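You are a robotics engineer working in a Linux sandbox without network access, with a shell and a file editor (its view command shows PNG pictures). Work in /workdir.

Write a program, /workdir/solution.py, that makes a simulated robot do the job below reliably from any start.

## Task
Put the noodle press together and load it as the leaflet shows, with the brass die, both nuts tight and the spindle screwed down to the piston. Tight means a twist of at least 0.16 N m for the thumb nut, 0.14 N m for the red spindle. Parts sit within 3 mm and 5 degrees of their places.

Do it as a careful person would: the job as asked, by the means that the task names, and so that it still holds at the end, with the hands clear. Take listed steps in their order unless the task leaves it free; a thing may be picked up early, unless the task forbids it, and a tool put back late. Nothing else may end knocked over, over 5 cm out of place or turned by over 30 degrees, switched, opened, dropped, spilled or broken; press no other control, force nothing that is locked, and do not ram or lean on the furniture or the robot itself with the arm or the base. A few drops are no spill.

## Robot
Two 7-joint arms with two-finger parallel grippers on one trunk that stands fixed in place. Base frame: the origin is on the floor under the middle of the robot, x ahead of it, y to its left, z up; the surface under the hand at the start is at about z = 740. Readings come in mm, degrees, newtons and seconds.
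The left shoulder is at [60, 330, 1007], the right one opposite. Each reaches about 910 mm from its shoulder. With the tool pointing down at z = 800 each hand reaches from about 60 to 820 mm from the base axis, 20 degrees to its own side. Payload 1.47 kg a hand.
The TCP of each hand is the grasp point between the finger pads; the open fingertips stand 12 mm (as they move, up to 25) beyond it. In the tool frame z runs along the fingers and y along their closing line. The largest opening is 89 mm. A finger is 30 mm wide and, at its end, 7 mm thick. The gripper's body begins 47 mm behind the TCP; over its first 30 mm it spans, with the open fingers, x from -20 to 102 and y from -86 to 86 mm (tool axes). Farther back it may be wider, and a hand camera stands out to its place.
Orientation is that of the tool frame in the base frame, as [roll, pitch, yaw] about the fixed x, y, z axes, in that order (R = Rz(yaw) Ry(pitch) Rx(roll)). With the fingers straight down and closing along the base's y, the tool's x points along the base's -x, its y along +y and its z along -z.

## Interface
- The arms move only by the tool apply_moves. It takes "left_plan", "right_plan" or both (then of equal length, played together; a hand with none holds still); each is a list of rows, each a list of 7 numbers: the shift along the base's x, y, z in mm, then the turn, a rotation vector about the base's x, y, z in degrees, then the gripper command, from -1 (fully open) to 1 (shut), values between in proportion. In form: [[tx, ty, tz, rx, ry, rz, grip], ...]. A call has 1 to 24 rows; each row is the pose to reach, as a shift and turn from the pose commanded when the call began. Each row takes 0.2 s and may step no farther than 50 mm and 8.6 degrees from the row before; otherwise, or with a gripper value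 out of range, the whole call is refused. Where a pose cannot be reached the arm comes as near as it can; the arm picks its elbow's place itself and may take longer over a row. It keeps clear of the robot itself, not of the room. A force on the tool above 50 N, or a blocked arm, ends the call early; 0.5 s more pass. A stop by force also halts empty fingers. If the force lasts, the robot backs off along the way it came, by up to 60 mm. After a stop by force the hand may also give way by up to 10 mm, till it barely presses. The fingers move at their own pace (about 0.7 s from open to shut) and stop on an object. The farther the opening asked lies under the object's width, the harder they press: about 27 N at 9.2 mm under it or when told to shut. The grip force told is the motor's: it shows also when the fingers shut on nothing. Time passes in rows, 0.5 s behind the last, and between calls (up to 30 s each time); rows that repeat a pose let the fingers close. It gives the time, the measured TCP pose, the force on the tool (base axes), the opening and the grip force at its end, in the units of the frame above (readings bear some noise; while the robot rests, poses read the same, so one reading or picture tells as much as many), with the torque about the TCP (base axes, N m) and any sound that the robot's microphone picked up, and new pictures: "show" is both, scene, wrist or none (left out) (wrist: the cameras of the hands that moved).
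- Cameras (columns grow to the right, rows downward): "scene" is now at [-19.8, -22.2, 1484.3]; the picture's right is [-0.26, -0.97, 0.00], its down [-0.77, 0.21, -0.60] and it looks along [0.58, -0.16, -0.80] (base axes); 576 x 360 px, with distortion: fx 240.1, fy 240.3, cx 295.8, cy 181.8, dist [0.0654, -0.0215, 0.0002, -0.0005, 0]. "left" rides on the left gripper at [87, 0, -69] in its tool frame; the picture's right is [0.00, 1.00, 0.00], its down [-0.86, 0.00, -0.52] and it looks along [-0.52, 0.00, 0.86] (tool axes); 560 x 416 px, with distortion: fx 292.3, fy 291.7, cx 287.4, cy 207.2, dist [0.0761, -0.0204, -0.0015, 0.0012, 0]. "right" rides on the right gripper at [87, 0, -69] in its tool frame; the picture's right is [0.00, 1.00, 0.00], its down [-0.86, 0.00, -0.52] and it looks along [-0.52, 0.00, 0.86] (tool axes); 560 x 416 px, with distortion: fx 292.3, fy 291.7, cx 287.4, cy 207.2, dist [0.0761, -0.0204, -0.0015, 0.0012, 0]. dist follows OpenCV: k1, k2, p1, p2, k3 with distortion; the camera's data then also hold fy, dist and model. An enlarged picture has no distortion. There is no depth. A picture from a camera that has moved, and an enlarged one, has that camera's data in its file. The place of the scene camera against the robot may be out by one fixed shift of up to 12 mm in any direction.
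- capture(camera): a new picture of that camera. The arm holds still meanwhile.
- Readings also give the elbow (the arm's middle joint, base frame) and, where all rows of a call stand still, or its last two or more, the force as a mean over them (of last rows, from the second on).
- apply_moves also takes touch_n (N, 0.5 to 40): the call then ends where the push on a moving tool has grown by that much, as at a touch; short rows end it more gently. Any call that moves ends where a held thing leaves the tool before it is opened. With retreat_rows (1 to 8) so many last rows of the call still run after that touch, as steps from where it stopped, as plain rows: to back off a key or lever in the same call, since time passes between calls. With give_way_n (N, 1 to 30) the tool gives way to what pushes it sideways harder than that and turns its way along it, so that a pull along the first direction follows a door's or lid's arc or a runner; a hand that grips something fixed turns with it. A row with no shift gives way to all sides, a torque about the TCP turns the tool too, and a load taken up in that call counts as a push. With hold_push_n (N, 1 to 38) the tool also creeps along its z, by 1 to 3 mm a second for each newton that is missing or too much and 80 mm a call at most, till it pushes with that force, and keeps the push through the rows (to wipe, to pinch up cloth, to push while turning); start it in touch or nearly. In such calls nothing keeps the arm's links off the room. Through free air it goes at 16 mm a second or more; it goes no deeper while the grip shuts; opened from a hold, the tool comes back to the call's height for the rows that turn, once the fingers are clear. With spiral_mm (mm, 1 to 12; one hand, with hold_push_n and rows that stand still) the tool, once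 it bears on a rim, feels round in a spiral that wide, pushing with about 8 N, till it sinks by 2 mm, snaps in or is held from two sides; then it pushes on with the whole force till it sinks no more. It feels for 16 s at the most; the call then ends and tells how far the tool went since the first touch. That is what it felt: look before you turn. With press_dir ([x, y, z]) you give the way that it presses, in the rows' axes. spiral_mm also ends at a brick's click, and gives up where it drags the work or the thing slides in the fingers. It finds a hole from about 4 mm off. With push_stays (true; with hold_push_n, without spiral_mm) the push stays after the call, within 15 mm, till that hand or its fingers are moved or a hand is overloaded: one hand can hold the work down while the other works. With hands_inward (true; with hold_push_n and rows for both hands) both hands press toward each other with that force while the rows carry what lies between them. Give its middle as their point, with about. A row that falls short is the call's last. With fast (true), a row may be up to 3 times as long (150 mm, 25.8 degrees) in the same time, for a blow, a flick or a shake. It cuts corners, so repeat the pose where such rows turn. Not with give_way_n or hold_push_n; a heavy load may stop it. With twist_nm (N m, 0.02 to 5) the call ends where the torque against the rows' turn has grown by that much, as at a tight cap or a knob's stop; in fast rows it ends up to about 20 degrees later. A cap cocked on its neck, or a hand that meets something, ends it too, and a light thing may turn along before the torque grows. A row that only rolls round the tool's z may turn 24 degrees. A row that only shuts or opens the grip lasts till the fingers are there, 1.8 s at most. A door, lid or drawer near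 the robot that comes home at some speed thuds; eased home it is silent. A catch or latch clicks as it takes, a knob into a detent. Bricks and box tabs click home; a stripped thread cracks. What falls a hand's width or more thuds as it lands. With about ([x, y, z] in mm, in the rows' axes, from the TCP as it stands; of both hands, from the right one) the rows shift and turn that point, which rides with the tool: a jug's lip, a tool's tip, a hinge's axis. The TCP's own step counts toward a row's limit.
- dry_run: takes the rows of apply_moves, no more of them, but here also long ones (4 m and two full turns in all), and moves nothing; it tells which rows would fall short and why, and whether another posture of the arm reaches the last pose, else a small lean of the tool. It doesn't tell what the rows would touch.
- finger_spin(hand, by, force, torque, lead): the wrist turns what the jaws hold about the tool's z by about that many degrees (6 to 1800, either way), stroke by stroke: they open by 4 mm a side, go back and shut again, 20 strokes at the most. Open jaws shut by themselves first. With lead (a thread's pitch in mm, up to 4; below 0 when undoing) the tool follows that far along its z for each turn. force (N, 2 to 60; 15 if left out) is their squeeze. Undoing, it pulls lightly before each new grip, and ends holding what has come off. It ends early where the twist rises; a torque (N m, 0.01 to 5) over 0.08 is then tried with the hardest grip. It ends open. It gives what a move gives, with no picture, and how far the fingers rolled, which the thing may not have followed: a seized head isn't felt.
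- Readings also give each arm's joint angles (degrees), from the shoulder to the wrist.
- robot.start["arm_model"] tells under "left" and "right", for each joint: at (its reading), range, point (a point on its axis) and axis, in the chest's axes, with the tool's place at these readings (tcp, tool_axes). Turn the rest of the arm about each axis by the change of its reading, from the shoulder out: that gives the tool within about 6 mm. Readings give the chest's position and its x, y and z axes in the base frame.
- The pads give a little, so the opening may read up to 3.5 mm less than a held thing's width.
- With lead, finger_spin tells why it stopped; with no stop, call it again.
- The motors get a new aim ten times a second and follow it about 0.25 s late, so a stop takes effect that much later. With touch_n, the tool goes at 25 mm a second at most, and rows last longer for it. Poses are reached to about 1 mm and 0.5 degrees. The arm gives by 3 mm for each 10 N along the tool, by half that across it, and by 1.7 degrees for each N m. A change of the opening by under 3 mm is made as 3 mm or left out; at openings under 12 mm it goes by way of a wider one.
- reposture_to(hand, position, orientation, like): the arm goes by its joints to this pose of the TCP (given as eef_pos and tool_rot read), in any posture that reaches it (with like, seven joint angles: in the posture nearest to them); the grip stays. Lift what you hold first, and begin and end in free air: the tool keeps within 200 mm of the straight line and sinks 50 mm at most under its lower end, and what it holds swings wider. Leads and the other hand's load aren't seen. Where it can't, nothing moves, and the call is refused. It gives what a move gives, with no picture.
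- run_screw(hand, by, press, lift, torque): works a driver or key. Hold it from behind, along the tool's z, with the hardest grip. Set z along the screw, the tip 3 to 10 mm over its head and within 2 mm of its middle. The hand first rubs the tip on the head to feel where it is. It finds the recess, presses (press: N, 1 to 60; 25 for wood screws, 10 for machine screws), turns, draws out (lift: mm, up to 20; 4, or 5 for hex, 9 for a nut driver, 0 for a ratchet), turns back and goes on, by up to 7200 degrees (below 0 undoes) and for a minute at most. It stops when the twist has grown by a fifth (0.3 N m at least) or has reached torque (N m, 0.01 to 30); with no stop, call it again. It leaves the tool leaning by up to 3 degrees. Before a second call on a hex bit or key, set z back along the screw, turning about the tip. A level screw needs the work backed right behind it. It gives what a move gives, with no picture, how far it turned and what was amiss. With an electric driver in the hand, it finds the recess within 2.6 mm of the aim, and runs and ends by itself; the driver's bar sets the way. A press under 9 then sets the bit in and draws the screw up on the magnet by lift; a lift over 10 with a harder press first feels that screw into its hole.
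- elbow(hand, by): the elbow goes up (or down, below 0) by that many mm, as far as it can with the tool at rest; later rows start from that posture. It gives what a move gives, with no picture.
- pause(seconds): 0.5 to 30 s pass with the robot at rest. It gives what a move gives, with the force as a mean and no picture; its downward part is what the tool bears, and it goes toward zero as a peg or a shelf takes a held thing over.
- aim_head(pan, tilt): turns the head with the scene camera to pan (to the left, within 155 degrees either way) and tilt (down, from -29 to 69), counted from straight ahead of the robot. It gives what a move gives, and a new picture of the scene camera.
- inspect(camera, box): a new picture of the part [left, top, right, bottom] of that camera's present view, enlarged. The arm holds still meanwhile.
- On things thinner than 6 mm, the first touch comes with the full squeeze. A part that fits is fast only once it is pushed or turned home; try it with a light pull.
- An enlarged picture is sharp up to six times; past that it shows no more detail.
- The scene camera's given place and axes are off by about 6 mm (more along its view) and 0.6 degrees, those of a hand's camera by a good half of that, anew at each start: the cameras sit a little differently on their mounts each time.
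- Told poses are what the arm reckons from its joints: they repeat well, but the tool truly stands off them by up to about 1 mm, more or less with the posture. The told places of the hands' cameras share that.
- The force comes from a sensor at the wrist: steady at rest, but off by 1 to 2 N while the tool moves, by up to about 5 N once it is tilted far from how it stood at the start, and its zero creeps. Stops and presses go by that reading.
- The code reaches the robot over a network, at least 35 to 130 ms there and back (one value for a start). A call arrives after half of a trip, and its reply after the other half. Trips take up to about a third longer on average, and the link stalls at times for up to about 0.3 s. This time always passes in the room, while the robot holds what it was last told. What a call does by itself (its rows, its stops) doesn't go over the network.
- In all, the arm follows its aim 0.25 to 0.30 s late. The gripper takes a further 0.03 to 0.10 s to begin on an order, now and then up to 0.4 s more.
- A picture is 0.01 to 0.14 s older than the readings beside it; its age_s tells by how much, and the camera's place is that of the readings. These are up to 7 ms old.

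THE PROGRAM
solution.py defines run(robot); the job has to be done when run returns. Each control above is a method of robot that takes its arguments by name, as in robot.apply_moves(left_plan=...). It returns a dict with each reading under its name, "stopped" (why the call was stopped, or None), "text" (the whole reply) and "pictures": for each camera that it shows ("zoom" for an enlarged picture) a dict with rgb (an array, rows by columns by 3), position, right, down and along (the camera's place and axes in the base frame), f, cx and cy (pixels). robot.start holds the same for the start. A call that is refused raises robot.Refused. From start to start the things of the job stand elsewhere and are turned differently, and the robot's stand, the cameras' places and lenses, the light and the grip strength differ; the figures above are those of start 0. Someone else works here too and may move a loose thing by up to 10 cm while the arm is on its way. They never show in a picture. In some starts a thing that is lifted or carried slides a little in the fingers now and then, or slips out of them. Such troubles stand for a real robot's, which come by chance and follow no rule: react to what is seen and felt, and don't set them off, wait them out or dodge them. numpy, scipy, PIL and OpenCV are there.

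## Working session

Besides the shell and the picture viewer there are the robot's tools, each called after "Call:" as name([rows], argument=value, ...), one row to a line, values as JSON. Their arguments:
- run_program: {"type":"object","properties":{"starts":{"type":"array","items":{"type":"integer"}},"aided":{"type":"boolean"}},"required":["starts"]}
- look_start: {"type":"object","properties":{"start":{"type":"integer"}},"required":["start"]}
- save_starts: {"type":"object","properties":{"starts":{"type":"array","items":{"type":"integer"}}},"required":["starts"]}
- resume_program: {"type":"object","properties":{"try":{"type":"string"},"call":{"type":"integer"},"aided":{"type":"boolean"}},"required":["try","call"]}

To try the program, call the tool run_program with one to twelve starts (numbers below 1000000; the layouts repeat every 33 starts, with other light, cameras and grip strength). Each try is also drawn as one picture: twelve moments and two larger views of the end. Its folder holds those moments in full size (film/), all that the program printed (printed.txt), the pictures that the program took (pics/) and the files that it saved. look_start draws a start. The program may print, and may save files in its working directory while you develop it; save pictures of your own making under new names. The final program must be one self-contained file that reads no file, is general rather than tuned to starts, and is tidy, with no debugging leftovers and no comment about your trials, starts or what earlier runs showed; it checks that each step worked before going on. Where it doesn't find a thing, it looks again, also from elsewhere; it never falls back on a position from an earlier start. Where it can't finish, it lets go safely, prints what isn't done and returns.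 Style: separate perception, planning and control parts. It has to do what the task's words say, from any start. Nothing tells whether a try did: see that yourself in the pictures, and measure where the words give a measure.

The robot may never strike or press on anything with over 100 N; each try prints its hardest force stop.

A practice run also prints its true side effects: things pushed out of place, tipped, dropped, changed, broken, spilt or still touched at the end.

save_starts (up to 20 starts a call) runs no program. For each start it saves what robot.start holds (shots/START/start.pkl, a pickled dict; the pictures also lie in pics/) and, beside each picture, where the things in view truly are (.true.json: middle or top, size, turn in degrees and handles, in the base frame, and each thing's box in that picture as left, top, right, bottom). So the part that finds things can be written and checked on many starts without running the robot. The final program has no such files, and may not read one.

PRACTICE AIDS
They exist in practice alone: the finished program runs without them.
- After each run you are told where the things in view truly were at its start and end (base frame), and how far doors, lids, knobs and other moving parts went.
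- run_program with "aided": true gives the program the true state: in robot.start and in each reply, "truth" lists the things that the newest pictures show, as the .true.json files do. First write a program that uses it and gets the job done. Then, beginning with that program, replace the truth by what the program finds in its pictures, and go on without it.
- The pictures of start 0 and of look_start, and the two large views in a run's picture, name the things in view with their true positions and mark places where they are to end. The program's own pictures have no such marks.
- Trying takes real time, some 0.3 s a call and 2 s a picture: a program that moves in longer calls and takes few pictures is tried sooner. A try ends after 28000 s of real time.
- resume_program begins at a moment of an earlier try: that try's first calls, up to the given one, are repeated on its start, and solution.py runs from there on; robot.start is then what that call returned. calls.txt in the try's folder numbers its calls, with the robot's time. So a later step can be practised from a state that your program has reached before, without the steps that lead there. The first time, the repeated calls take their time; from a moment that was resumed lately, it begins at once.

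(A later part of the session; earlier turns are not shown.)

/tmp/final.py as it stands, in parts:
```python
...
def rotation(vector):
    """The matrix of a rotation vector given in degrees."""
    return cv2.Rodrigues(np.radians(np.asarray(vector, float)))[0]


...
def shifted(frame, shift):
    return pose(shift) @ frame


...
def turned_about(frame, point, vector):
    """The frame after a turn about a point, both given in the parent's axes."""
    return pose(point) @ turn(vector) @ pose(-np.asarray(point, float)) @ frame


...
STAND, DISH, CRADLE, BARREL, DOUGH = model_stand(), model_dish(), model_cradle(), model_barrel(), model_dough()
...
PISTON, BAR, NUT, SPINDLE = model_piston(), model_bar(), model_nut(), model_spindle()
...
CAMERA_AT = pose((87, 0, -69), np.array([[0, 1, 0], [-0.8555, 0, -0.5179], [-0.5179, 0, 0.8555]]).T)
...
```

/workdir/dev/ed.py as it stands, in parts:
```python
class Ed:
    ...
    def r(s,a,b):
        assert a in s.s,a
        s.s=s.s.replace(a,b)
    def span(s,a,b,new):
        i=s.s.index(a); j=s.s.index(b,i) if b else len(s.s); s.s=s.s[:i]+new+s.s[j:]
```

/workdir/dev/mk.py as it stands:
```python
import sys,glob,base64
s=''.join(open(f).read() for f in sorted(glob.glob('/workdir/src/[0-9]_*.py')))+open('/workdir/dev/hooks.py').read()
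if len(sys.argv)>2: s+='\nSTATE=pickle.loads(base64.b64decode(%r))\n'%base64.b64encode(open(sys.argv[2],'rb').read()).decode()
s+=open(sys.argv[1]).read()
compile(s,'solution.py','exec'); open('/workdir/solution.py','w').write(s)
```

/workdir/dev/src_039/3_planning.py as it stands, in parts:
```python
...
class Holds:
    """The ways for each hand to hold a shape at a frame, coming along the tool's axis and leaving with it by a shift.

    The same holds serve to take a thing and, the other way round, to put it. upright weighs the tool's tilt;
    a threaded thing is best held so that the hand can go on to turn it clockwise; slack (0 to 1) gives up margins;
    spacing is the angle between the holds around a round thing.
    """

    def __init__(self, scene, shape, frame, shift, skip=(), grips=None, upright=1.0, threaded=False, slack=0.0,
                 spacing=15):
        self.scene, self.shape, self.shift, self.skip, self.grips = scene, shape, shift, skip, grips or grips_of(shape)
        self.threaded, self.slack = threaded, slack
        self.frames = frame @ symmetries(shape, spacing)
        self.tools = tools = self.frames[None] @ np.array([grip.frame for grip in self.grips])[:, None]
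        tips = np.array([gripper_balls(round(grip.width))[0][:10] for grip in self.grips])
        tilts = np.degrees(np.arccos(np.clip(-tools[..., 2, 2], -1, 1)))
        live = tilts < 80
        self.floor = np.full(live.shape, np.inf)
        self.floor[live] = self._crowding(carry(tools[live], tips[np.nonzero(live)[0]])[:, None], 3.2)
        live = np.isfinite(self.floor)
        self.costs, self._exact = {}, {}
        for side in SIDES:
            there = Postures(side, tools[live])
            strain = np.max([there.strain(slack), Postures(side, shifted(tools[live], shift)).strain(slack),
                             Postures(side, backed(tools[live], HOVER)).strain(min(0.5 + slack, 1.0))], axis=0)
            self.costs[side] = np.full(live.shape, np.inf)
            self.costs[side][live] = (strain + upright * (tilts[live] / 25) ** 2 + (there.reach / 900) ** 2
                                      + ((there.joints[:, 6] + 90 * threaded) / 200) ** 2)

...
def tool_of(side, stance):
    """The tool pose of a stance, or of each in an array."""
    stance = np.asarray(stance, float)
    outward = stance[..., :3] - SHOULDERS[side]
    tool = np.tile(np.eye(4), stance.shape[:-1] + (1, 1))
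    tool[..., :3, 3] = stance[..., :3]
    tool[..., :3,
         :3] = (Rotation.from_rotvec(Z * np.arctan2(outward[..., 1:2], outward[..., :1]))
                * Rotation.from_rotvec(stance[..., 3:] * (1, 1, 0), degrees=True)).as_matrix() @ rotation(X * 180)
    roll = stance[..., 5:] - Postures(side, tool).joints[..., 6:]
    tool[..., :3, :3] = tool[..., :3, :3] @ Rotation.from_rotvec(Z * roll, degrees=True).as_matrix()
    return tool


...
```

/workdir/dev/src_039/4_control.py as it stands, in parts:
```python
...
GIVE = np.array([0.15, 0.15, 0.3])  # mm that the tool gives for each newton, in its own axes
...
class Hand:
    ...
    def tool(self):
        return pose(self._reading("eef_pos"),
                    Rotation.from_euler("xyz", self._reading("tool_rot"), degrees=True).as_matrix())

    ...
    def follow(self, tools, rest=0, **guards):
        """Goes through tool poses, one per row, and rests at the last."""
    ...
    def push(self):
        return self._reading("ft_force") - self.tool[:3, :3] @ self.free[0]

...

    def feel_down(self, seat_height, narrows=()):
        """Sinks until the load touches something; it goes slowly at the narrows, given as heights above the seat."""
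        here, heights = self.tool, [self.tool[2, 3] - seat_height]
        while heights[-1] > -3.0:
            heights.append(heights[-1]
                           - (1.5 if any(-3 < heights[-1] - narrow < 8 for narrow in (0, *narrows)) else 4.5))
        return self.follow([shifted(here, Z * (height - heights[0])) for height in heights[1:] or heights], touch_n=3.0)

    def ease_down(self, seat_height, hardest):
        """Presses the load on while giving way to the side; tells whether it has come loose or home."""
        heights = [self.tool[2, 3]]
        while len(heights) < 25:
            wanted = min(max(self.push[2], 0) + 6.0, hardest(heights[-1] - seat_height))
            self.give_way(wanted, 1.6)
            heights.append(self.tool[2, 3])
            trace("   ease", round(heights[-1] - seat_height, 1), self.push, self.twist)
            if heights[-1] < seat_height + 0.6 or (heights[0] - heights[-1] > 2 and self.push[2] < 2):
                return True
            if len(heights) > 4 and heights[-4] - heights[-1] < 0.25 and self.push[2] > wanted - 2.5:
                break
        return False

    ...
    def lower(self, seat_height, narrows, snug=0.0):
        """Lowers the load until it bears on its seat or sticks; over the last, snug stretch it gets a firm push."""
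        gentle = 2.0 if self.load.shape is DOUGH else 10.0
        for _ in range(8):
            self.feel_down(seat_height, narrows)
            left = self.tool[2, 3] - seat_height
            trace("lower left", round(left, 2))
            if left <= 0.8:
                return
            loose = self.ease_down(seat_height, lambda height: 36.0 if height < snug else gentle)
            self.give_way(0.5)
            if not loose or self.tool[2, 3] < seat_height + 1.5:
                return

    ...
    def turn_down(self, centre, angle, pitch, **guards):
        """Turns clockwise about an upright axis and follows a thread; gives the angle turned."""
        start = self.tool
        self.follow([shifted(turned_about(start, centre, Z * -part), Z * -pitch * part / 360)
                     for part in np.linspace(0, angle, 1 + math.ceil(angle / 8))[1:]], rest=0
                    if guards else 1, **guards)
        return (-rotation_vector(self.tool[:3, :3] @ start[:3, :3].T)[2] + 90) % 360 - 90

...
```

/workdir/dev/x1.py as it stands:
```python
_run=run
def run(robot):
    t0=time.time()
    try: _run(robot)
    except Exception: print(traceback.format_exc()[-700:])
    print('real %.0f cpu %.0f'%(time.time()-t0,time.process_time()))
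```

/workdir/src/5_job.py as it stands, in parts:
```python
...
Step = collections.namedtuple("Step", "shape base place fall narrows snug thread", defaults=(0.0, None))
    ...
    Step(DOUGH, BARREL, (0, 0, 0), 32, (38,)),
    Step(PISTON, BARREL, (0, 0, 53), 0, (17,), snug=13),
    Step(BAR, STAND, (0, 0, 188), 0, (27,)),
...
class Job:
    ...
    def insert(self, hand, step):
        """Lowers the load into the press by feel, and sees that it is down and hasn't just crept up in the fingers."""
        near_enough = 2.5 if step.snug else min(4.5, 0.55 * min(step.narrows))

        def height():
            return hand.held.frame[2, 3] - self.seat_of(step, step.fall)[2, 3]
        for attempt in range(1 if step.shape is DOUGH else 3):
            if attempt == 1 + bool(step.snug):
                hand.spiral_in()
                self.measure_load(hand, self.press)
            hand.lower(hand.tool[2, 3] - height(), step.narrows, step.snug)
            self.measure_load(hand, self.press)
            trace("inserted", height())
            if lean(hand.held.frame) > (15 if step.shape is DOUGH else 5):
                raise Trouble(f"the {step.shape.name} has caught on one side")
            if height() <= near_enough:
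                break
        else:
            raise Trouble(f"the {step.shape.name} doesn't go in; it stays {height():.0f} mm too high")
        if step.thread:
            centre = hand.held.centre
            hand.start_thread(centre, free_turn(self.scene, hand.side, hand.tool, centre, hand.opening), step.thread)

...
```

```bash
cd /workdir && ls dev; cat dev/sim.py | head -70; cat dev/ed.py; cat dev/final.py
```

```text
at.py
c1.py
c2.py
c3.py
dims.py
e1.py
ed.py
endstate.py
final.py
g1.py
g10.py
g11.py
g12.py
g13.py
g14.py
g15.py
g16.py
g2.py
g3.py
g4.py
g5.py
g6.py
g7.py
g8.py
g9.py
hooks.py
kin.py
layouts.pkl
layouts.py
load.py
loads.py
mk.py
mk.sh
moved.py
p1.py
rect.py
sheet.py
sim.py
sol_026.py
sol_027.py
sol_034.py
sol_037.py
sol_038.py
sol_039.py
sp.py
src_034
src_037
src_038
src_039
t1.py
t2.py
t3.py
t4.py
t5.py
t6.py
t7.py
wrap.py
x1.py
x2.py
x3.py
x4.py
x5.py
x6.py
x7.py
x8.py
xlib.py
zp.py
zt.py
"""Offline planning test: kinematic robot, perfect perception. usage: sim.py seed0 seed1 [v]"""
exec(open('/workdir/dev/load.py').read())
import traceback
L=pickle.load(open('/workdir/dev/layouts.pkl','rb'))
LOG=[]
def trace(*a): LOG.append(' '.join(str(x) for x in a).replace('np.float64',''))
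dump=lambda *a:0
_p=print
def print(*a): LOG.append('PRINT '+' '.join(map(str,a)))
def layout(seed):
    r=np.random.default_rng(seed)
    while True:
        a,b=(seed,seed) if seed<20 else r.integers(20,size=2)
        M=L[b][0]@inverse(L[a][0]); M[2,3]=0
        T=[Thing(SHAPES[n],M@f) for n,f in L[a][1]]; sc=Scene(Thing(TABLE,L[b][0]),T)
        if seed>=20:
            for t in T:
                if t.shape in PINCHES:
                    for _ in range(20):
                        sh=np.append(r.uniform(-1,1,2)*(70 if r.random()<.2 else 15),0); n=Thing(t.shape,shifted(turned_about(t.frame,t.centre,Z*r.uniform(-180,180)),sh))
                        if min(min(o.distance(n.skin).min(),n.distance(o.skin).min()) for o in T if o is not t)>14 and sc.on_table(n.skin,10): t.frame=n.frame; break
        if max(min(length(t.centre-s) for s in SHOULDERS.values()) for t in T if t.shape in PINCHES)<908: return sc
class Fake:
    class Refused(Exception): pass
    def __init__(s):
        s.T={k:tool_of(k,PARKED[k]) for k in SIDES}; s.o={k:89. for k in SIDES}; s.w={k:0 for k in SIDES}; s.t=0; s.start=s.read()
    def read(s):
        r={'t':s.t,'stopped':None}
        for k in SIDES:
            P=Postures(k,s.T[k])
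            r.update({k+'_eef_pos':s.T[k][:3,3],k+'_tool_rot':Rotation.from_matrix(s.T[k][:3,:3]).as_euler('xyz',degrees=True),k+'_grip_width':max(s.o[k],s.w[k]),k+'_gripper_force':20.*(s.w[k]>s.o[k]),
                k+'_joint angles':P.readings,k+'_elbow':P.elbow,k+'_ft_force':[0,0,0],k+'_torque':[0,0,0]})
        return r
    def apply_moves(s,**a):
        for k in SIDES:
            if k+'_plan' in a:
                o=s.T[k]
                for row in a[k+'_plan']:
                    n=pose(o[:3,3]+row[:3],rotation(row[3:6])@o[:3,:3]); d=inverse(s.T[k])@n
                    assert length(d[:3,3])<=50 and length(rotation_vector(d[:3,:3]))<=8.6,'step'
                    if Postures(k,n).reach>646: trace('OVERREACH',k,Postures(k,n).reach)
                    s.T[k]=n; s.o[k]=(1-row[6])*44.5; s.t+=.2
                    if s.o[k]>s.w[k]+1: s.w[k]=0
        s.t+=.6
        return s.read()
Hand.picture=lambda *a:None
_close=Hand.close_on
def close_on(h,shape,tool,width):
    h.straight(tool); h.rig.robot.w[h.side]=width; h.rig.robot.o[h.side]=0; h.set_opening(width-4.5 if shape is DOUGH else 0)
Hand.close_on=close_on
Hand.screw=lambda *a:0.3
Hand.feel_down=lambda h,z,*a:h.straight(shifted(h.tool,Z*(z-h.tool[2,3]))) or True
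fit_thing=lambda v,t,*a,**k:Thing(t.shape,t.frame,1)
best_fit=lambda v,s,f,*a,**k:Thing(s,f[0],1)
class Sim(Job):
    def look_for(s,hand,thing): return True
    def measure_load(s,*a): return 0
    def measure_press(s,*a): pass
    def confirm(s,*a): pass
    def calibrate_hand(s,*a): pass
    def find_posts(s,*a): pass
    def find(s,*a): s.last_seen=None
    def forget(s,t): pass
    def insert(s,hand,step): hand.straight(shifted(hand.tool,Z*(s.seat_of(step,step.fall)[2,3]-hand.held.frame[2,3])))
def go(seed):
    LOG.clear(); job=Sim(Fake()); job.scene=layout(seed); job.press=job.scene.of(STAND); t0=time.time(); res='ok'
    try: job.complete(); job.park(*job.hands.values())
    except Trouble as t: res='FAIL %s'%t
    except Exception: res='CRASH '+traceback.format_exc()[-600:]
    return job,res,time.time()-t0
class Ed:
    def __init__(s,p): s.p='/workdir/'+p; s.s=open(s.p).read()
    def __enter__(s): return s
    def __exit__(s,t,*a):
        if t is None: open(s.p,'w').write(s.s)
    def r(s,a,b):
        assert a in s.s,a
        s.s=s.s.replace(a,b)
    def span(s,a,b,new):
        i=s.s.index(a); j=s.s.index(b,i) if b else len(s.s); s.s=s.s[:i]+new+s.s[j:]
"""Builds the clean program: python3 dev/final.py [target]"""
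import ast,glob,sys,re,builtins
s=''.join(open(f).read() for f in sorted(glob.glob('/workdir/src/[0-9]_*.py')))
lines=s.split('\n'); drop=set()
for n in ast.walk(ast.parse(s)):
    if isinstance(n,ast.Expr) and isinstance(n.value,ast.Call) and getattr(n.value.func,'id','') in('trace','show','dump'):
        drop|=set(range(n.lineno-1,n.end_lineno))
s='\n'.join(l for i,l in enumerate(lines) if i not in drop)
s=re.sub(r'\n{4,}','\n\n\n',s)
tree=ast.parse(s)
loads={n.id for n in ast.walk(tree) if isinstance(n,ast.Name) and isinstance(n.ctx,ast.Load)}
attrs={n.attr for n in ast.walk(tree) if isinstance(n,ast.Attribute) and isinstance(n.ctx,ast.Load)}
known=set(dir(builtins))
for n in ast.walk(tree):
    if isinstance(n,(ast.FunctionDef,ast.ClassDef)):
        known.add(n.name)
        if n.name not in loads|attrs and n.name not in('run','__init__'): print('unused def',n.name)
    if isinstance(n,ast.alias):
        a=n.asname or n.name; known.add(a)
        if a not in loads: print('unused import',a)
    if isinstance(n,ast.Name) and isinstance(n.ctx,ast.Store):
        known.add(n.id)
        if n.id not in loads|attrs and n.id!='_': print('unused name',n.id,n.lineno)
    if isinstance(n,ast.Attribute) and isinstance(n.ctx,ast.Store) and n.attr not in attrs: print('unused attribute',n.attr)
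    if isinstance(n,ast.arg): known.add(n.arg)
    if isinstance(n,ast.ExceptHandler) and n.name: known.add(n.name)
    if isinstance(n,ast.FunctionDef):
        used={m.id for m in ast.walk(n) if isinstance(m,ast.Name) and isinstance(m.ctx,ast.Load)}
        for v in ({m.id for m in ast.walk(n) if isinstance(m,ast.Name) and isinstance(m.ctx,ast.Store)}|{a.arg for a in n.args.args})-used-{'_','self','cls'}: print('unused local',v,'in',n.name)
print('undefined',loads-known); L=s.split('\n'); print(len(L),'lines, longest',max(map(len,L)),'over 120:',sum(len(l)>120 for l in L),'over 140:',sum(len(l)>140 for l in L))
open(sys.argv[1] if len(sys.argv)>1 else '/workdir/solution.py','w').write(s)
```

```bash
cd /workdir && cat > /tmp/e.py <<'E'
import sys; sys.path.insert(0,'dev')
from ed import Ed
with Ed('src/3_planning.py') as e:
    e.r('''    a threaded thing is best held so that the hand can go on to turn it clockwise; slack (0 to 1) gives up margins;
    spacing is the angle between the holds around a round thing.
''','''    a threaded thing is best held so that the camera looks down on it and the hand can go on to turn it clockwise;
    slack (0 to 1) gives up margins; spacing is the angle between the holds around a round thing.
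''')
    e.r('''        tilts = np.degrees(np.arccos(np.clip(-tools[..., 2, 2], -1, 1)))
        live = tilts < 80
''','''        tilts, slants = np.degrees(np.arccos(np.clip(-np.array([tools, tools @ CAMERA_AT])[..., 2, 2], -1, 1)))
        awkward, live = upright * (tilts / 25) ** 2 + threaded * np.maximum(slants - 55, 0) / 2, tilts < 80
''')
    e.r('''(strain + upright * (tilts[live] / 25) ** 2 + (there.reach / 900) ** 2''','''(strain + awkward[live] + (there.reach / 900) ** 2''')
    e.r('''    tool[..., :3,
         :3] = (Rotation.from_rotvec(Z * np.arctan2(outward[..., 1:2], outward[..., :1]))
                * Rotation.from_rotvec(stance[..., 3:] * (1, 1, 0), degrees=True)).as_matrix() @ rotation(X * 180)
''','''    heading = Rotation.from_rotvec(Z * np.arctan2(outward[..., 1:2], outward[..., :1]))
    tilt = Rotation.from_rotvec(stance[..., 3:] * (1, 1, 0), degrees=True)
    tool[..., :3, :3] = (heading * tilt).as_matrix() @ rotation(X * 180)
''')
with Ed('src/4_control.py') as e:
    e.span('    def feel_down(','    def ease_down','''    def feel_down(self, seat_height, narrows=(), beyond=3.5):
        """Sinks until the load touches something, at most so far beyond its seat.

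        It goes slowly at the narrows, which are given as heights above the seat.
        """
        here, heights = self.tool, [self.tool[2, 3] - seat_height]
        while heights[-1] > -beyond:
            step = 1.5 if any(-3 < heights[-1] - narrow < 8 for narrow in (0, *narrows)) else 4.5
            heights.append(max(heights[-1] - step, -beyond))
        return self.follow([shifted(here, Z * (height - heights[0])) for height in heights[1:] or heights], touch_n=3.0)

''')
    e.r('''            wanted = min(max(self.push[2], 0) + 6.0, hardest(heights[-1] - seat_height))
''','''            left = heights[-1] - seat_height
            wanted = min(max(self.push[2], 0) + np.clip(left / GIVE[2], 3.5, 6.0), hardest(left))
''')
    e.r('''        """Lowers the load until it bears on its seat or sticks; over the last, snug stretch it gets a firm push."""
''','''        """Lowers the load until it bears on its seat or sticks.

        Over the last, snug stretch it gets a firm push, but none past its seat: springing back, it would lift what it
        sits in.
        """
''')
    e.r('''            self.feel_down(seat_height, narrows)
            left''','''            self.feel_down(seat_height, narrows, 0.0 if snug else 3.5)
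            left''')
    e.r('''        self.follow([shifted(turned_about(start, centre, Z * -part), Z * -pitch * part / 360)
                     for part in np.linspace(0, angle, 1 + math.ceil(angle / 8))[1:]], rest=0
                    if guards else 1, **guards)
''','''        tools = [shifted(turned_about(start, centre, Z * -part), Z * -pitch * part / 360)
                 for part in np.linspace(0, angle, 1 + math.ceil(angle / 8))[1:]]
        self.follow(tools, rest=0 if guards else 1, **guards)
''')
with Ed('src/5_job.py') as e:
    e.r('Step(PISTON, BARREL, (0, 0, 53), 0, (17,), snug=13)','Step(PISTON, BARREL, (0, 0, 53), 0.9, (16,), snug=12)')
    e.r('near_enough = 2.5 if step.snug','near_enough = 1.4 if step.snug')
E
python3 /tmp/e.py && python3 dev/final.py /tmp/clean.py && tail -12 dev/sim.py; nproc; export OMP_NUM_THREADS=1; (for k in 0 10 20 30; do timeout 550 python3 dev/sim.py $k $((k+10)) > /tmp/sim$k.txt 2>&1 & done; wait); cat /tmp/sim{0,10,20,30}.txt | cut -c1-170
```

```text
undefined set()
2775 lines, longest 120 over 120: 0 over 140: 0
    LOG.clear(); job=Sim(Fake()); job.scene=layout(seed); job.press=job.scene.of(STAND); t0=time.time(); res='ok'
    try: job.complete(); job.park(*job.hands.values())
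    except Trouble as t: res='FAIL %s'%t
    except Exception: res='CRASH '+traceback.format_exc()[-600:]
    return job,res,time.time()-t0
if __name__=='__main__':
  for seed in (range(int(sys.argv[1]),int(sys.argv[2])) if sys.argv[1].isdigit() else eval(sys.argv[1])):
    job,res,dt=go(seed)
    sb=collections.Counter(l[15:] for l in LOG if 'setback' in l)
    _p(seed,res,'cpu %.0f t %.0f'%(dt,job.rig.robot.t),'wind',sum('winding' in l for l in LOG),'over',sum('OVERR' in l for l in LOG),dict(sb),
       ('stand',job.stand.centre[:2].round(),round(bearing(job.stand.frame[:3,0])),[(t.shape.name,t.centre[:2].round(),round(bearing(t.frame[:3,0]))) for t in job.scene.things if t not in job.press and t.shape.name in res]) if res!='ok' else '',flush=True)
    if sys.argv[-1]=='v': _p('\n'.join(l[:200] for l in LOG))
2
0 ok cpu 47 t 251 wind 0 over 0 {} 
1 ok cpu 32 t 263 wind 0 over 0 {} 
2 ok cpu 37 t 272 wind 0 over 0 {} 
3 ok cpu 39 t 240 wind 1 over 0 {} 
4 ok cpu 42 t 246 wind 0 over 0 {} 
5 ok cpu 76 t 281 wind 0 over 0 {} 
6 ok cpu 34 t 261 wind 0 over 0 {} 
7 ok cpu 36 t 245 wind 0 over 0 {} 
8 ok cpu 33 t 249 wind 0 over 0 {} 
9 ok cpu 78 t 367 wind 0 over 0 {} 
10 ok cpu 45 t 288 wind 0 over 0 {} 
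11 ok cpu 38 t 282 wind 0 over 0 {} 
12 ok cpu 36 t 245 wind 0 over 0 {} 
13 ok cpu 40 t 231 wind 0 over 0 {} 
14 ok cpu 37 t 247 wind 0 over 0 {} 
15 ok cpu 38 t 252 wind 0 over 0 {} 
16 ok cpu 39 t 261 wind 0 over 0 {} 
17 ok cpu 40 t 277 wind 0 over 0 {} 
18 ok cpu 37 t 265 wind 0 over 0 {} 
19 ok cpu 58 t 282 wind 0 over 0 {} 
20 ok cpu 51 t 250 wind 0 over 0 {} 
21 ok cpu 32 t 251 wind 0 over 0 {} 
22 ok cpu 39 t 235 wind 0 over 0 {} 
23 ok cpu 41 t 239 wind 0 over 0 {} 
24 ok cpu 44 t 262 wind 0 over 0 {} 
25 ok cpu 42 t 260 wind 0 over 0 {} 
26 ok cpu 46 t 255 wind 0 over 0 {} 
27 ok cpu 40 t 245 wind 0 over 0 {} 
28 ok cpu 53 t 279 wind 0 over 0 {} 
29 ok cpu 43 t 256 wind 0 over 0 {} 
30 ok cpu 45 t 252 wind 0 over 0 {} 
31 ok cpu 40 t 267 wind 0 over 0 {} 
32 ok cpu 39 t 256 wind 0 over 0 {} 
33 ok cpu 40 t 255 wind 0 over 0 {} 
34 ok cpu 40 t 254 wind 0 over 0 {} 
35 ok cpu 40 t 258 wind 0 over 0 {} 
36 ok cpu 38 t 263 wind 0 over 0 {} 
37 ok cpu 39 t 253 wind 0 over 0 {} 
38 ok cpu 59 t 278 wind 0 over 0 {} 
39 ok cpu 56 t 313 wind 0 over 0 {} 
```

```bash
cd /workdir && python3 dev/mk.py dev/x1.py && rm -rf dev/src_041 && cp -r src dev/src_041
```

```text
(no output)
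```

Call:
run_program(starts=[23,30,9,45,56,63,75,53,54,55], aided=true)

```text
start 23: the program ran to its end; ended at 1237 s after 676 calls; force stops 0; side effects: none; picture: runs/041_start23/film.png
truly, at the start (base frame, mm): noodle press stand middle [585.0, 157.0, 847.0], turned -74.0 degrees; noodle dish middle [437.0, 333.0, 759.0], turned -74.0 degrees; wooden cradle middle [582.0, 455.0, 748.0], turned -85.0 degrees; brass die middle [447.0, 197.0, 750.0], turned -26.0 degrees; steel barrel middle [451.0, 82.0, 775.0], turned 24.0 degrees; rice dough middle [741.0, 119.0, 766.0], turned -168.0 degrees; piston middle [549.0, -356.0, 757.0], turned 122.0 degrees; cross bar middle [632.0, -152.0, 749.0], turned 108.0 degrees; thumb nut middle [735.0, -239.0, 748.0], turned -43.0 degrees; thumb nut middle [791.0, 167.0, 748.0], turned 8.0 degrees; red spindle middle [850.0, -262.0, 756.0], turned -57.0 degrees; dough board middle [548.0, -222.0, 742.0], turned -79.0 degrees; spindle rest middle [722.0, -174.0, 755.0], turned -79.0 degrees; slotted steel die middle [404.0, 514.0, 750.0], turned -79.0 degrees
truly, at the end (base frame, mm): noodle press stand middle [585.0, 157.0, 847.0], turned -74.0 degrees; noodle dish middle [585.0, 157.0, 783.0], turned -157.0 degrees; wooden cradle middle [585.0, 158.0, 824.0], turned 106.0 degrees; brass die middle [586.0, 157.0, 834.0], turned -8.0 degrees; steel barrel middle [585.0, 157.0, 872.0], turned 38.0 degrees; rice dough middle [585.0, 157.0, 863.0], turned -167.0 degrees; piston middle [586.0, 157.0, 907.0], turned -121.0 degrees; cross bar middle [584.0, 157.0, 936.0], turned 106.0 degrees; thumb nut middle [607.0, 80.0, 950.0], turned -104.0 degrees; thumb nut middle [562.0, 234.0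, 950.0], turned -31.0 degrees; red spindle middle [584.0, 157.0, 957.0], turned -173.0 degrees
setback: the barrel lies differently than seen before
setback: the piston slipped in the right hand
setback: the piston slipped in the right hand
the thumb nut is tight at 0.30 N m
the thumb nut is tight at 0.28 N m
the spindle is tight at 0.48 N m
the press is put together and loaded
real 2438 cpu 111

start 30: the program ran to its end; ended at 1165 s after 615 calls; force stops 0; side effects: none; picture: runs/041_start30/film.png
truly, at the start (base frame, mm): noodle press stand middle [558.0, 143.0, 847.0], turned -174.0 degrees; noodle dish middle [345.0, 239.0, 759.0], turned -10.0 degrees; wooden cradle middle [584.0, 342.0, 748.0], turned 87.0 degrees; brass die middle [425.0, 374.0, 750.0], turned 82.0 degrees; steel barrel middle [405.0, -111.0, 775.0], turned 54.0 degrees; rice dough middle [348.0, 45.0, 766.0], turned 116.0 degrees; piston middle [378.0, -197.0, 757.0], turned -85.0 degrees; cross bar middle [504.0, -117.0, 749.0], turned 112.0 degrees; thumb nut middle [450.0, 35.0, 748.0], turned 73.0 degrees; thumb nut middle [420.0, -24.0, 748.0], turned -175.0 degrees; red spindle middle [705.0, -84.0, 756.0], turned -169.0 degrees; dough board middle [432.0, -279.0, 742.0], turned -88.0 degrees; spindle rest middle [611.0, -259.0, 755.0], turned -88.0 degrees; slotted steel die middle [407.0, 471.0, 750.0], turned -88.0 degrees
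truly, at the end (base frame, mm): noodle press stand middle [558.0, 144.0, 847.0], turned -174.0 degrees; noodle dish middle [558.0, 144.0, 783.0], turned 58.0 degrees; wooden cradle middle [558.0, 144.0, 824.0], turned 6.0 degrees; brass die middle [558.0, 144.0, 834.0], turned 53.0 degrees; steel barrel middle [558.0, 144.0, 872.0], turned 72.0 degrees; rice dough middle [558.0, 142.0, 863.0], turned 141.0 degrees; piston middle [559.0, 144.0, 907.0], turned -42.0 degrees; cross bar middle [559.0, 144.0, 936.0], turned -174.0 degrees; thumb nut middle [638.0, 152.0, 950.0], turned 123.0 degrees; thumb nut middle [479.0, 135.0, 950.0], turned -149.0 degrees; red spindle middle [559.0, 144.0, 957.0], turned -96.0 degrees
the thumb nut is tight at 0.29 N m
the thumb nut is tight at 0.31 N m
the spindle is tight at 0.33 N m
the press is put together and loaded
real 2410 cpu 101

start 9: the program ran to its end; ended at 1471 s after 746 calls; force stops 0; side effects: none; picture: runs/041_start9/film.png
truly, at the start (base frame, mm): noodle press stand middle [680.0, 150.0, 847.0], turned 91.0 degrees; noodle dish middle [504.0, 202.0, 759.0], turned 75.0 degrees; wooden cradle middle [667.0, 371.0, 748.0], turned 145.0 degrees; brass die middle [472.0, 389.0, 750.0], turned 27.0 degrees; steel barrel middle [697.0, -315.0, 775.0], turned 154.0 degrees; rice dough middle [509.0, 10.0, 766.0], turned 79.0 degrees; piston middle [574.0, -317.0, 757.0], turned 134.0 degrees; cross bar middle [640.0, -146.0, 749.0], turned -94.0 degrees; thumb nut middle [886.0, -66.0, 748.0], turned -154.0 degrees; thumb nut middle [862.0, 95.0, 748.0], turned 2.0 degrees; red spindle middle [713.0, -22.0, 756.0], turned 74.0 degrees; dough board middle [557.0, -206.0, 742.0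], turned -87.0 degrees; spindle rest middle [736.0, -181.0, 755.0], turned -87.0 degrees
truly, at the end (base frame, mm): noodle press stand middle [645.0, 152.0, 847.0], turned 81.0 degrees; noodle dish middle [646.0, 153.0, 783.0], turned 27.0 degrees; wooden cradle middle [645.0, 152.0, 824.0], turned 81.0 degrees; brass die middle [645.0, 151.0, 834.0], turned -39.0 degrees; steel barrel middle [645.0, 151.0, 872.0], turned 147.0 degrees; rice dough middle [644.0, 150.0, 863.0], turned 86.0 degrees; piston middle [646.0, 152.0, 906.0], turned -121.0 degrees; cross bar middle [646.0, 152.0, 936.0], turned -99.0 degrees; thumb nut middle [658.0, 231.0, 950.0], turned -107.0 degrees; thumb nut middle [632.0, 73.0, 950.0], turned -13.0 degrees; red spindle middle [646.0, 152.0, 957.0], turned -173.0 degrees
the thumb nut is tight at 0.31 N m
the thumb nut is tight at 0.29 N m
setback: the spindle lies differently than seen before
the spindle is tight at 0.49 N m
the press is put together and loaded
real 2803 cpu 150

start 45: the program ran to its end; ended at 1552 s after 965 calls; force stops 0; side effects: none; picture: runs/041_start45/film.png
truly, at the start (base frame, mm): noodle press stand middle [679.0, 29.0, 847.0], turned -9.0 degrees; noodle dish middle [511.0, 214.0, 759.0], turned -16.0 degrees; wooden cradle middle [704.0, 352.0, 748.0], turned 93.0 degrees; brass die middle [758.0, 148.0, 750.0], turned 128.0 degrees; steel barrel middle [507.0, -33.0, 775.0], turned -171.0 degrees; rice dough middle [595.0, -389.0, 766.0], turned -150.0 degrees; piston middle [741.0, -270.0, 757.0], turned -180.0 degrees; cross bar middle [807.0, -173.0, 749.0], turned 8.0 degrees; thumb nut middle [613.0, -169.0, 748.0], turned 43.0 degrees; thumb nut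 middle [472.0, -264.0, 748.0], turned -132.0 degrees; red spindle middle [557.0, -142.0, 756.0], turned -65.0 degrees; slotted steel die middle [596.0, 363.0, 750.0], turned -97.0 degrees; dough board middle [513.0, -383.0, 742.0], turned -97.0 degrees
truly, at the end (base frame, mm): noodle press stand middle [680.0, 29.0, 847.0], turned -9.0 degrees; noodle dish middle [680.0, 29.0, 783.0], turned 6.0 degrees; wooden cradle middle [680.0, 29.0, 824.0], turned -9.0 degrees; brass die middle [680.0, 29.0, 834.0], turned 109.0 degrees; steel barrel middle [679.0, 29.0, 872.0], turned 135.0 degrees; piston middle [679.0, 28.0, 907.0], turned -178.0 degrees; cross bar middle [679.0, 29.0, 936.0], turned -9.0 degrees; thumb nut middle [601.0, 42.0, 950.0], turned 68.0 degrees; thumb nut middle [759.0, 17.0, 950.0], turned -113.0 degrees; red spindle middle [679.0, 29.0, 957.0], turned -67.0 degrees
the thumb nut is tight at 0.31 N m
setback: the thumb nut turns without coming tight
the thumb nut is tight at 0.23 N m
the spindle is tight at 0.37 N m
the press is put together and loaded
real 3436 cpu 99

start 56: the program ran to its end; ended at 1291 s after 711 calls; force stops 0; side effects: none; picture: runs/041_start56/film.png
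truly, at the start (base frame, mm): noodle press stand middle [585.0, 157.0, 847.0], turned -74.0 degrees; noodle dish middle [437.0, 333.0, 759.0], turned -74.0 degrees; wooden cradle middle [582.0, 455.0, 748.0], turned -85.0 degrees; brass die middle [447.0, 197.0, 750.0], turned -26.0 degrees; steel barrel middle [451.0, 82.0, 775.0], turned 24.0 degrees; rice dough middle [741.0, 119.0, 766.0], turned -168.0 degrees; piston middle [549.0, -356.0, 757.0], turned 122.0 degrees; cross bar middle [632.0, -152.0, 749.0], turned 108.0 degrees; thumb nut middle [735.0, -240.0, 748.0], turned -43.0 degrees; thumb nut middle [791.0, 167.0, 748.0], turned 8.0 degrees; red spindle middle [850.0, -262.0, 756.0], turned -57.0 degrees; slotted steel die middle [404.0, 514.0, 750.0], turned -79.0 degrees; dough board middle [548.0, -222.0, 742.0], turned -79.0 degrees
truly, at the end (base frame, mm): noodle press stand middle [585.0, 157.0, 847.0], turned -74.0 degrees; noodle dish middle [585.0, 157.0, 783.0], turned -158.0 degrees; wooden cradle middle [585.0, 156.0, 824.0], turned 106.0 degrees; brass die middle [585.0, 156.0, 834.0], turned -9.0 degrees; steel barrel middle [585.0, 157.0, 873.0], turned 25.0 degrees; rice dough middle [585.0, 158.0, 863.0], turned -167.0 degrees; piston middle [586.0, 158.0, 907.0], turned -117.0 degrees; cross bar middle [585.0, 157.0, 936.0], turned 106.0 degrees; thumb nut middle [607.0, 80.0, 950.0], turned -100.0 degrees; thumb nut middle [562.0, 234.0, 950.0], turned -31.0 degrees; red spindle middle [585.0, 157.0, 957.0], turned -136.0 degrees
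the thumb nut is tight at 0.32 N m
the thumb nut is tight at 0.33 N m
setback: the spindle lies differently than seen before
setback: the spindle doesn't catch its thread
setback: the spindle doesn't catch its thread
setback: the spindle lies differently than seen before
the spindle is tight at 0.36 N m
the press is put together and loaded
real 2492 cpu 123

start 63: the program ran to its end; ended at 1115 s after 619 calls; force stops 0; side effects: none; picture: runs/041_start63/film.png
truly, at the start (base frame, mm): noodle press stand middle [558.0, 143.0, 847.0], turned -174.0 degrees; noodle dish middle [345.0, 239.0, 759.0], turned -10.0 degrees; wooden cradle middle [584.0, 342.0, 748.0], turned 87.0 degrees; brass die middle [425.0, 374.0, 750.0], turned 82.0 degrees; steel barrel middle [405.0, -111.0, 775.0], turned 54.0 degrees; rice dough middle [348.0, 45.0, 766.0], turned 116.0 degrees; piston middle [378.0, -197.0, 757.0], turned -85.0 degrees; cross bar middle [504.0, -117.0, 749.0], turned 112.0 degrees; thumb nut middle [450.0, 35.0, 748.0], turned 73.0 degrees; thumb nut middle [420.0, -24.0, 748.0], turned -175.0 degrees; red spindle middle [705.0, -84.0, 756.0], turned -169.0 degrees; slotted steel die middle [407.0, 471.0, 750.0], turned -88.0 degrees; dough board middle [432.0, -279.0, 742.0], turned -88.0 degrees; noodle press leaflet middle [825.0, 261.0, 873.0], turned -83.0 degrees; spindle rest middle [611.0, -259.0, 755.0], turned -88.0 degrees
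truly, at the end (base frame, mm): noodle press stand middle [558.0, 144.0, 847.0], turned -174.0 degrees; noodle dish middle [558.0, 144.0, 783.0], turned 56.0 degrees; wooden cradle middle [558.0, 143.0, 824.0], turned 6.0 degrees; brass die middle [558.0, 143.0, 834.0], turned 49.0 degrees; steel barrel middle [558.0, 143.0, 872.0], turned 71.0 degrees; rice dough middle [558.0, 143.0, 863.0], turned 143.0 degrees; piston middle [558.0, 143.0, 907.0], turned -43.0 degrees; cross bar middle [558.0, 144.0, 936.0], turned -174.0 degrees; thumb nut middle [637.0, 152.0, 950.0], turned 116.0 degrees; thumb nut middle [478.0, 135.0, 950.0], turned -151.0 degrees; red spindle middle [558.0, 144.0, 957.0], turned -99.0 degrees
setback: the dough slipped in the left hand
the thumb nut is tight at 0.31 N m
the thumb nut is tight at 0.35 N m
the spindle is tight at 0.46 N m
the press is put together and loaded
real 2181 cpu 94

start 75: the program ran to its end; ended at 899 s after 428 calls; force stops 0; side effects: none; picture: runs/041_start75/film.png
truly, at the start (base frame, mm): noodle press stand middle [680.0, 150.0, 847.0], turned 91.0 degrees; noodle dish middle [504.0, 202.0, 759.0], turned 75.0 degrees; wooden cradle middle [667.0, 371.0, 748.0], turned 145.0 degrees; brass die middle [472.0, 389.0, 750.0], turned 27.0 degrees; steel barrel middle [697.0, -315.0, 775.0], turned 154.0 degrees; rice dough middle [509.0, 10.0, 766.0], turned 79.0 degrees; piston middle [574.0, -317.0, 757.0], turned 134.0 degrees; cross bar middle [640.0, -146.0, 749.0], turned -94.0 degrees; thumb nut middle [886.0, -66.0, 748.0], turned -154.0 degrees; thumb nut middle [862.0, 95.0, 748.0], turned 2.0 degrees; red spindle middle [713.0, -22.0, 756.0], turned 74.0 degrees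; dough board middle [557.0, -206.0, 742.0], turned -87.0 degrees; spindle rest middle [736.0, -181.0, 755.0], turned -87.0 degrees
truly, at the end (base frame, mm): noodle press stand middle [680.0, 150.0, 847.0], turned 91.0 degrees; noodle dish middle [680.0, 150.0, 783.0], turned 6.0 degrees; wooden cradle middle [680.0, 150.0, 824.0], turned 91.0 degrees; brass die middle [681.0, 151.0, 834.0], turned -27.0 degrees; steel barrel middle [680.0, 150.0, 872.0], turned -90.0 degrees; rice dough middle [681.0, 151.0, 863.0], turned 137.0 degrees; piston middle [681.0, 151.0, 907.0], turned -130.0 degrees; cross bar middle [680.0, 150.0, 937.0], turned -89.0 degrees; thumb nut middle [678.0, 230.0, 950.0], turned -107.0 degrees; thumb nut middle [862.0, 95.0, 748.0], turned 2.0 degrees; red spindle middle [713.0, -22.0, 756.0], turned 74.0 degrees
the thumb nut is tight at 0.29 N m
setback: the thumb nut isn't where it was seen
setback: no hand can bring the thumb nut to its place
setback: no hand can bring the thumb nut to its place
setback: no hand can bring the thumb nut to its place
setback: no hand can bring the thumb nut to its place
setback: no hand can bring the thumb nut to its place
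setback: no hand can bring the thumb nut to its place
setback: no hand can bring the thumb nut to its place
setback: no hand can bring the thumb nut to its place
setback: no hand can bring the thumb nut to its place
setback: no hand can bring the thumb nut to its place
setback: no hand can bring the thumb nut to its place
stopped: no hand can bring the thumb nut to its place
not done: thumb nut, spindle
real 1653 cpu 255

start 53: the program ran to its end; ended at 1376 s after 689 calls; force stops 0; side effects: press nut on the floor; picture: runs/041_start53/film.png
truly, at the start (base frame, mm): noodle press stand middle [589.0, -138.0, 847.0], turned -86.0 degrees; noodle dish middle [443.0, 15.0, 759.0], turned -89.0 degrees; wooden cradle middle [619.0, 116.0, 748.0], turned -101.0 degrees; brass die middle [481.0, 199.0, 750.0], turned -101.0 degrees; steel barrel middle [745.0, -225.0, 775.0], turned -141.0 degrees; rice dough middle [681.0, -521.0, 766.0], turned 178.0 degrees; piston middle [435.0, -577.0, 757.0], turned 144.0 degrees; cross bar middle [451.0, -325.0, 749.0], turned -34.0 degrees; thumb nut middle [440.0, -159.0, 748.0], turned -7.0 degrees; thumb nut middle [345.0, -403.0, 748.0], turned 150.0 degrees; red spindle middle [649.0, -322.0, 756.0], turned 114.0 degrees; dough board middle [407.0, -462.0, 742.0], turned -98.0 degrees; spindle rest middle [587.0, -472.0, 755.0], turned -98.0 degrees; slotted steel die middle [504.0, 281.0, 750.0], turned -98.0 degrees
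truly, at the end (base frame, mm): noodle press stand middle [589.0, -138.0, 847.0], turned -86.0 degrees; noodle dish middle [588.0, -139.0, 783.0], turned -19.0 degrees; wooden cradle middle [589.0, -137.0, 824.0], turned -86.0 degrees; brass die middle [589.0, -138.0, 834.0], turned -106.0 degrees; steel barrel middle [589.0, -138.0, 872.0], turned -97.0 degrees; piston middle [589.0, -138.0, 907.0], turned -168.0 degrees; cross bar middle [589.0, -137.0, 936.0], turned 94.0 degrees; thumb nut middle [582.0, -58.0, 950.0], turned -13.0 degrees; red spindle middle [649.0, -322.0, 756.0], turned 114.0 degrees
setback: the fingers met something on their way to the dish
setback: the dish lies differently than seen before
setback: the cradle slipped in the right hand
the thumb nut is tight at 0.28 N m
setback: the thumb nut slipped in the right hand
setback: the fingers didn't close on the thumb nut
setback: the fingers didn't close on the thumb nut
setback: the fingers didn't close on the thumb nut
setback: the thumb nut slid in the fingers and is taken anew
setback: the thumb nut slid in the fingers and is taken anew
setback: the thumb nut slid in the fingers and is taken anew
setback: the thumb nut slipped in the right hand
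setback: no hand can bring the thumb nut to its place
setback: the thumb nut isn't where it was seen
setback: the thumb nut is nowhere to be seen
stopped: the thumb nut is nowhere to be seen
not done: thumb nut, spindle
real 2174 cpu 317

start 54: the program ran to its end; ended at 1285 s after 685 calls; force stops 0; side effects: none; picture: runs/041_start54/film.png
truly, at the start (base frame, mm): noodle press stand middle [613.0, 203.0, 847.0], turned -79.0 degrees; noodle dish middle [445.0, 336.0, 759.0], turned 103.0 degrees; wooden cradle middle [618.0, 465.0, 748.0], turned -121.0 degrees; brass die middle [453.0, 477.0, 750.0], turned 24.0 degrees; steel barrel middle [740.0, 5.0, 775.0], turned -3.0 degrees; rice dough middle [569.0, -101.0, 769.0], turned 127.0 degrees; piston middle [643.0, -261.0, 757.0], turned -27.0 degrees; cross bar middle [675.0, -86.0, 749.0], turned -74.0 degrees; thumb nut middle [530.0, 40.0, 748.0], turned 68.0 degrees; thumb nut middle [522.0, 153.0, 748.0], turned -31.0 degrees; red spindle middle [745.0, 200.0, 756.0], turned -30.0 degrees; dough board middle [557.0, -148.0, 742.0], turned -92.0 degrees; slotted steel die middle [441.0, 579.0, 750.0], turned -79.0 degrees; spindle rest middle [759.0, -109.0, 755.0], turned -79.0 degrees
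truly, at the end (base frame, mm): noodle press stand middle [613.0, 203.0, 847.0], turned -79.0 degrees; noodle dish middle [613.0, 202.0, 783.0], turned 44.0 degrees; wooden cradle middle [612.0, 203.0, 824.0], turned 102.0 degrees; brass die middle [613.0, 203.0, 834.0], turned -27.0 degrees; steel barrel middle [613.0, 203.0, 872.0], turned -26.0 degrees; piston middle [613.0, 203.0, 907.0], turned -44.0 degrees; cross bar middle [613.0, 203.0, 936.0], turned -79.0 degrees; thumb nut middle [628.0, 124.0, 950.0], turned 91.0 degrees; thumb nut middle [597.0, 281.0, 950.0], turned 88.0 degrees; red spindle middle [613.0, 203.0, 957.0], turned -34.0 degrees
setback: the fingers didn't close on the brass die
setback: the brass die lies differently than seen before
setback: the brass die slipped in the left hand
setback: the cross bar slipped in the left hand
the thumb nut is tight at 0.33 N m
the thumb nut is tight at 0.29 N m
the spindle is tight at 0.35 N m
the press is put together and loaded
real 2500 cpu 116

start 55: the program ran to its end; ended at 1411 s after 873 calls; force stops 0; side effects: none; picture: runs/041_start55/film.png
truly, at the start (base frame, mm): noodle press stand middle [653.0, 40.0, 847.0], turned -179.0 degrees; noodle dish middle [467.0, 97.0, 759.0], turned 9.0 degrees; wooden cradle middle [655.0, 212.0, 748.0], turned 35.0 degrees; brass die middle [487.0, -59.0, 750.0], turned -124.0 degrees; steel barrel middle [622.0, -181.0, 775.0], turned -48.0 degrees; rice dough middle [550.0, -216.0, 766.0], turned -79.0 degrees; piston middle [758.0, -187.0, 757.0], turned 25.0 degrees; cross bar middle [532.0, -487.0, 749.0], turned 180.0 degrees; thumb nut middle [705.0, -313.0, 748.0], turned 73.0 degrees; thumb nut middle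 [509.0, -292.0, 748.0], turned 79.0 degrees; red spindle middle [686.0, -497.0, 756.0], turned -102.0 degrees; dough board middle [506.0, -402.0, 742.0], turned -89.0 degrees; spindle rest middle [686.0, -383.0, 755.0], turned -89.0 degrees
truly, at the end (base frame, mm): noodle press stand middle [653.0, 40.0, 847.0], turned -179.0 degrees; noodle dish middle [653.0, 38.0, 783.0], turned 50.0 degrees; wooden cradle middle [652.0, 40.0, 824.0], turned 1.0 degrees; brass die middle [652.0, 41.0, 834.0], turned -111.0 degrees; steel barrel middle [652.0, 41.0, 873.0], turned -77.0 degrees; rice dough middle [653.0, 39.0, 863.0], turned -122.0 degrees; piston middle [653.0, 41.0, 907.0], turned 41.0 degrees; cross bar middle [653.0, 40.0, 936.0], turned -179.0 degrees; thumb nut middle [733.0, 41.0, 951.0], turned -173.0 degrees; thumb nut middle [573.0, 38.0, 950.0], turned 140.0 degrees; red spindle middle [653.0, 40.0, 958.0], turned -15.0 degrees
setback: the fingers met something on their way to the brass die
setback: the brass die lies differently than seen before
setback: the cross bar slipped in the right hand
the thumb nut is tight at 0.29 N m
the thumb nut is tight at 0.29 N m
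setback: the spindle lies differently than seen before
the spindle is tight at 0.28 N m
the press is put together and loaded
real 2801 cpu 103
```

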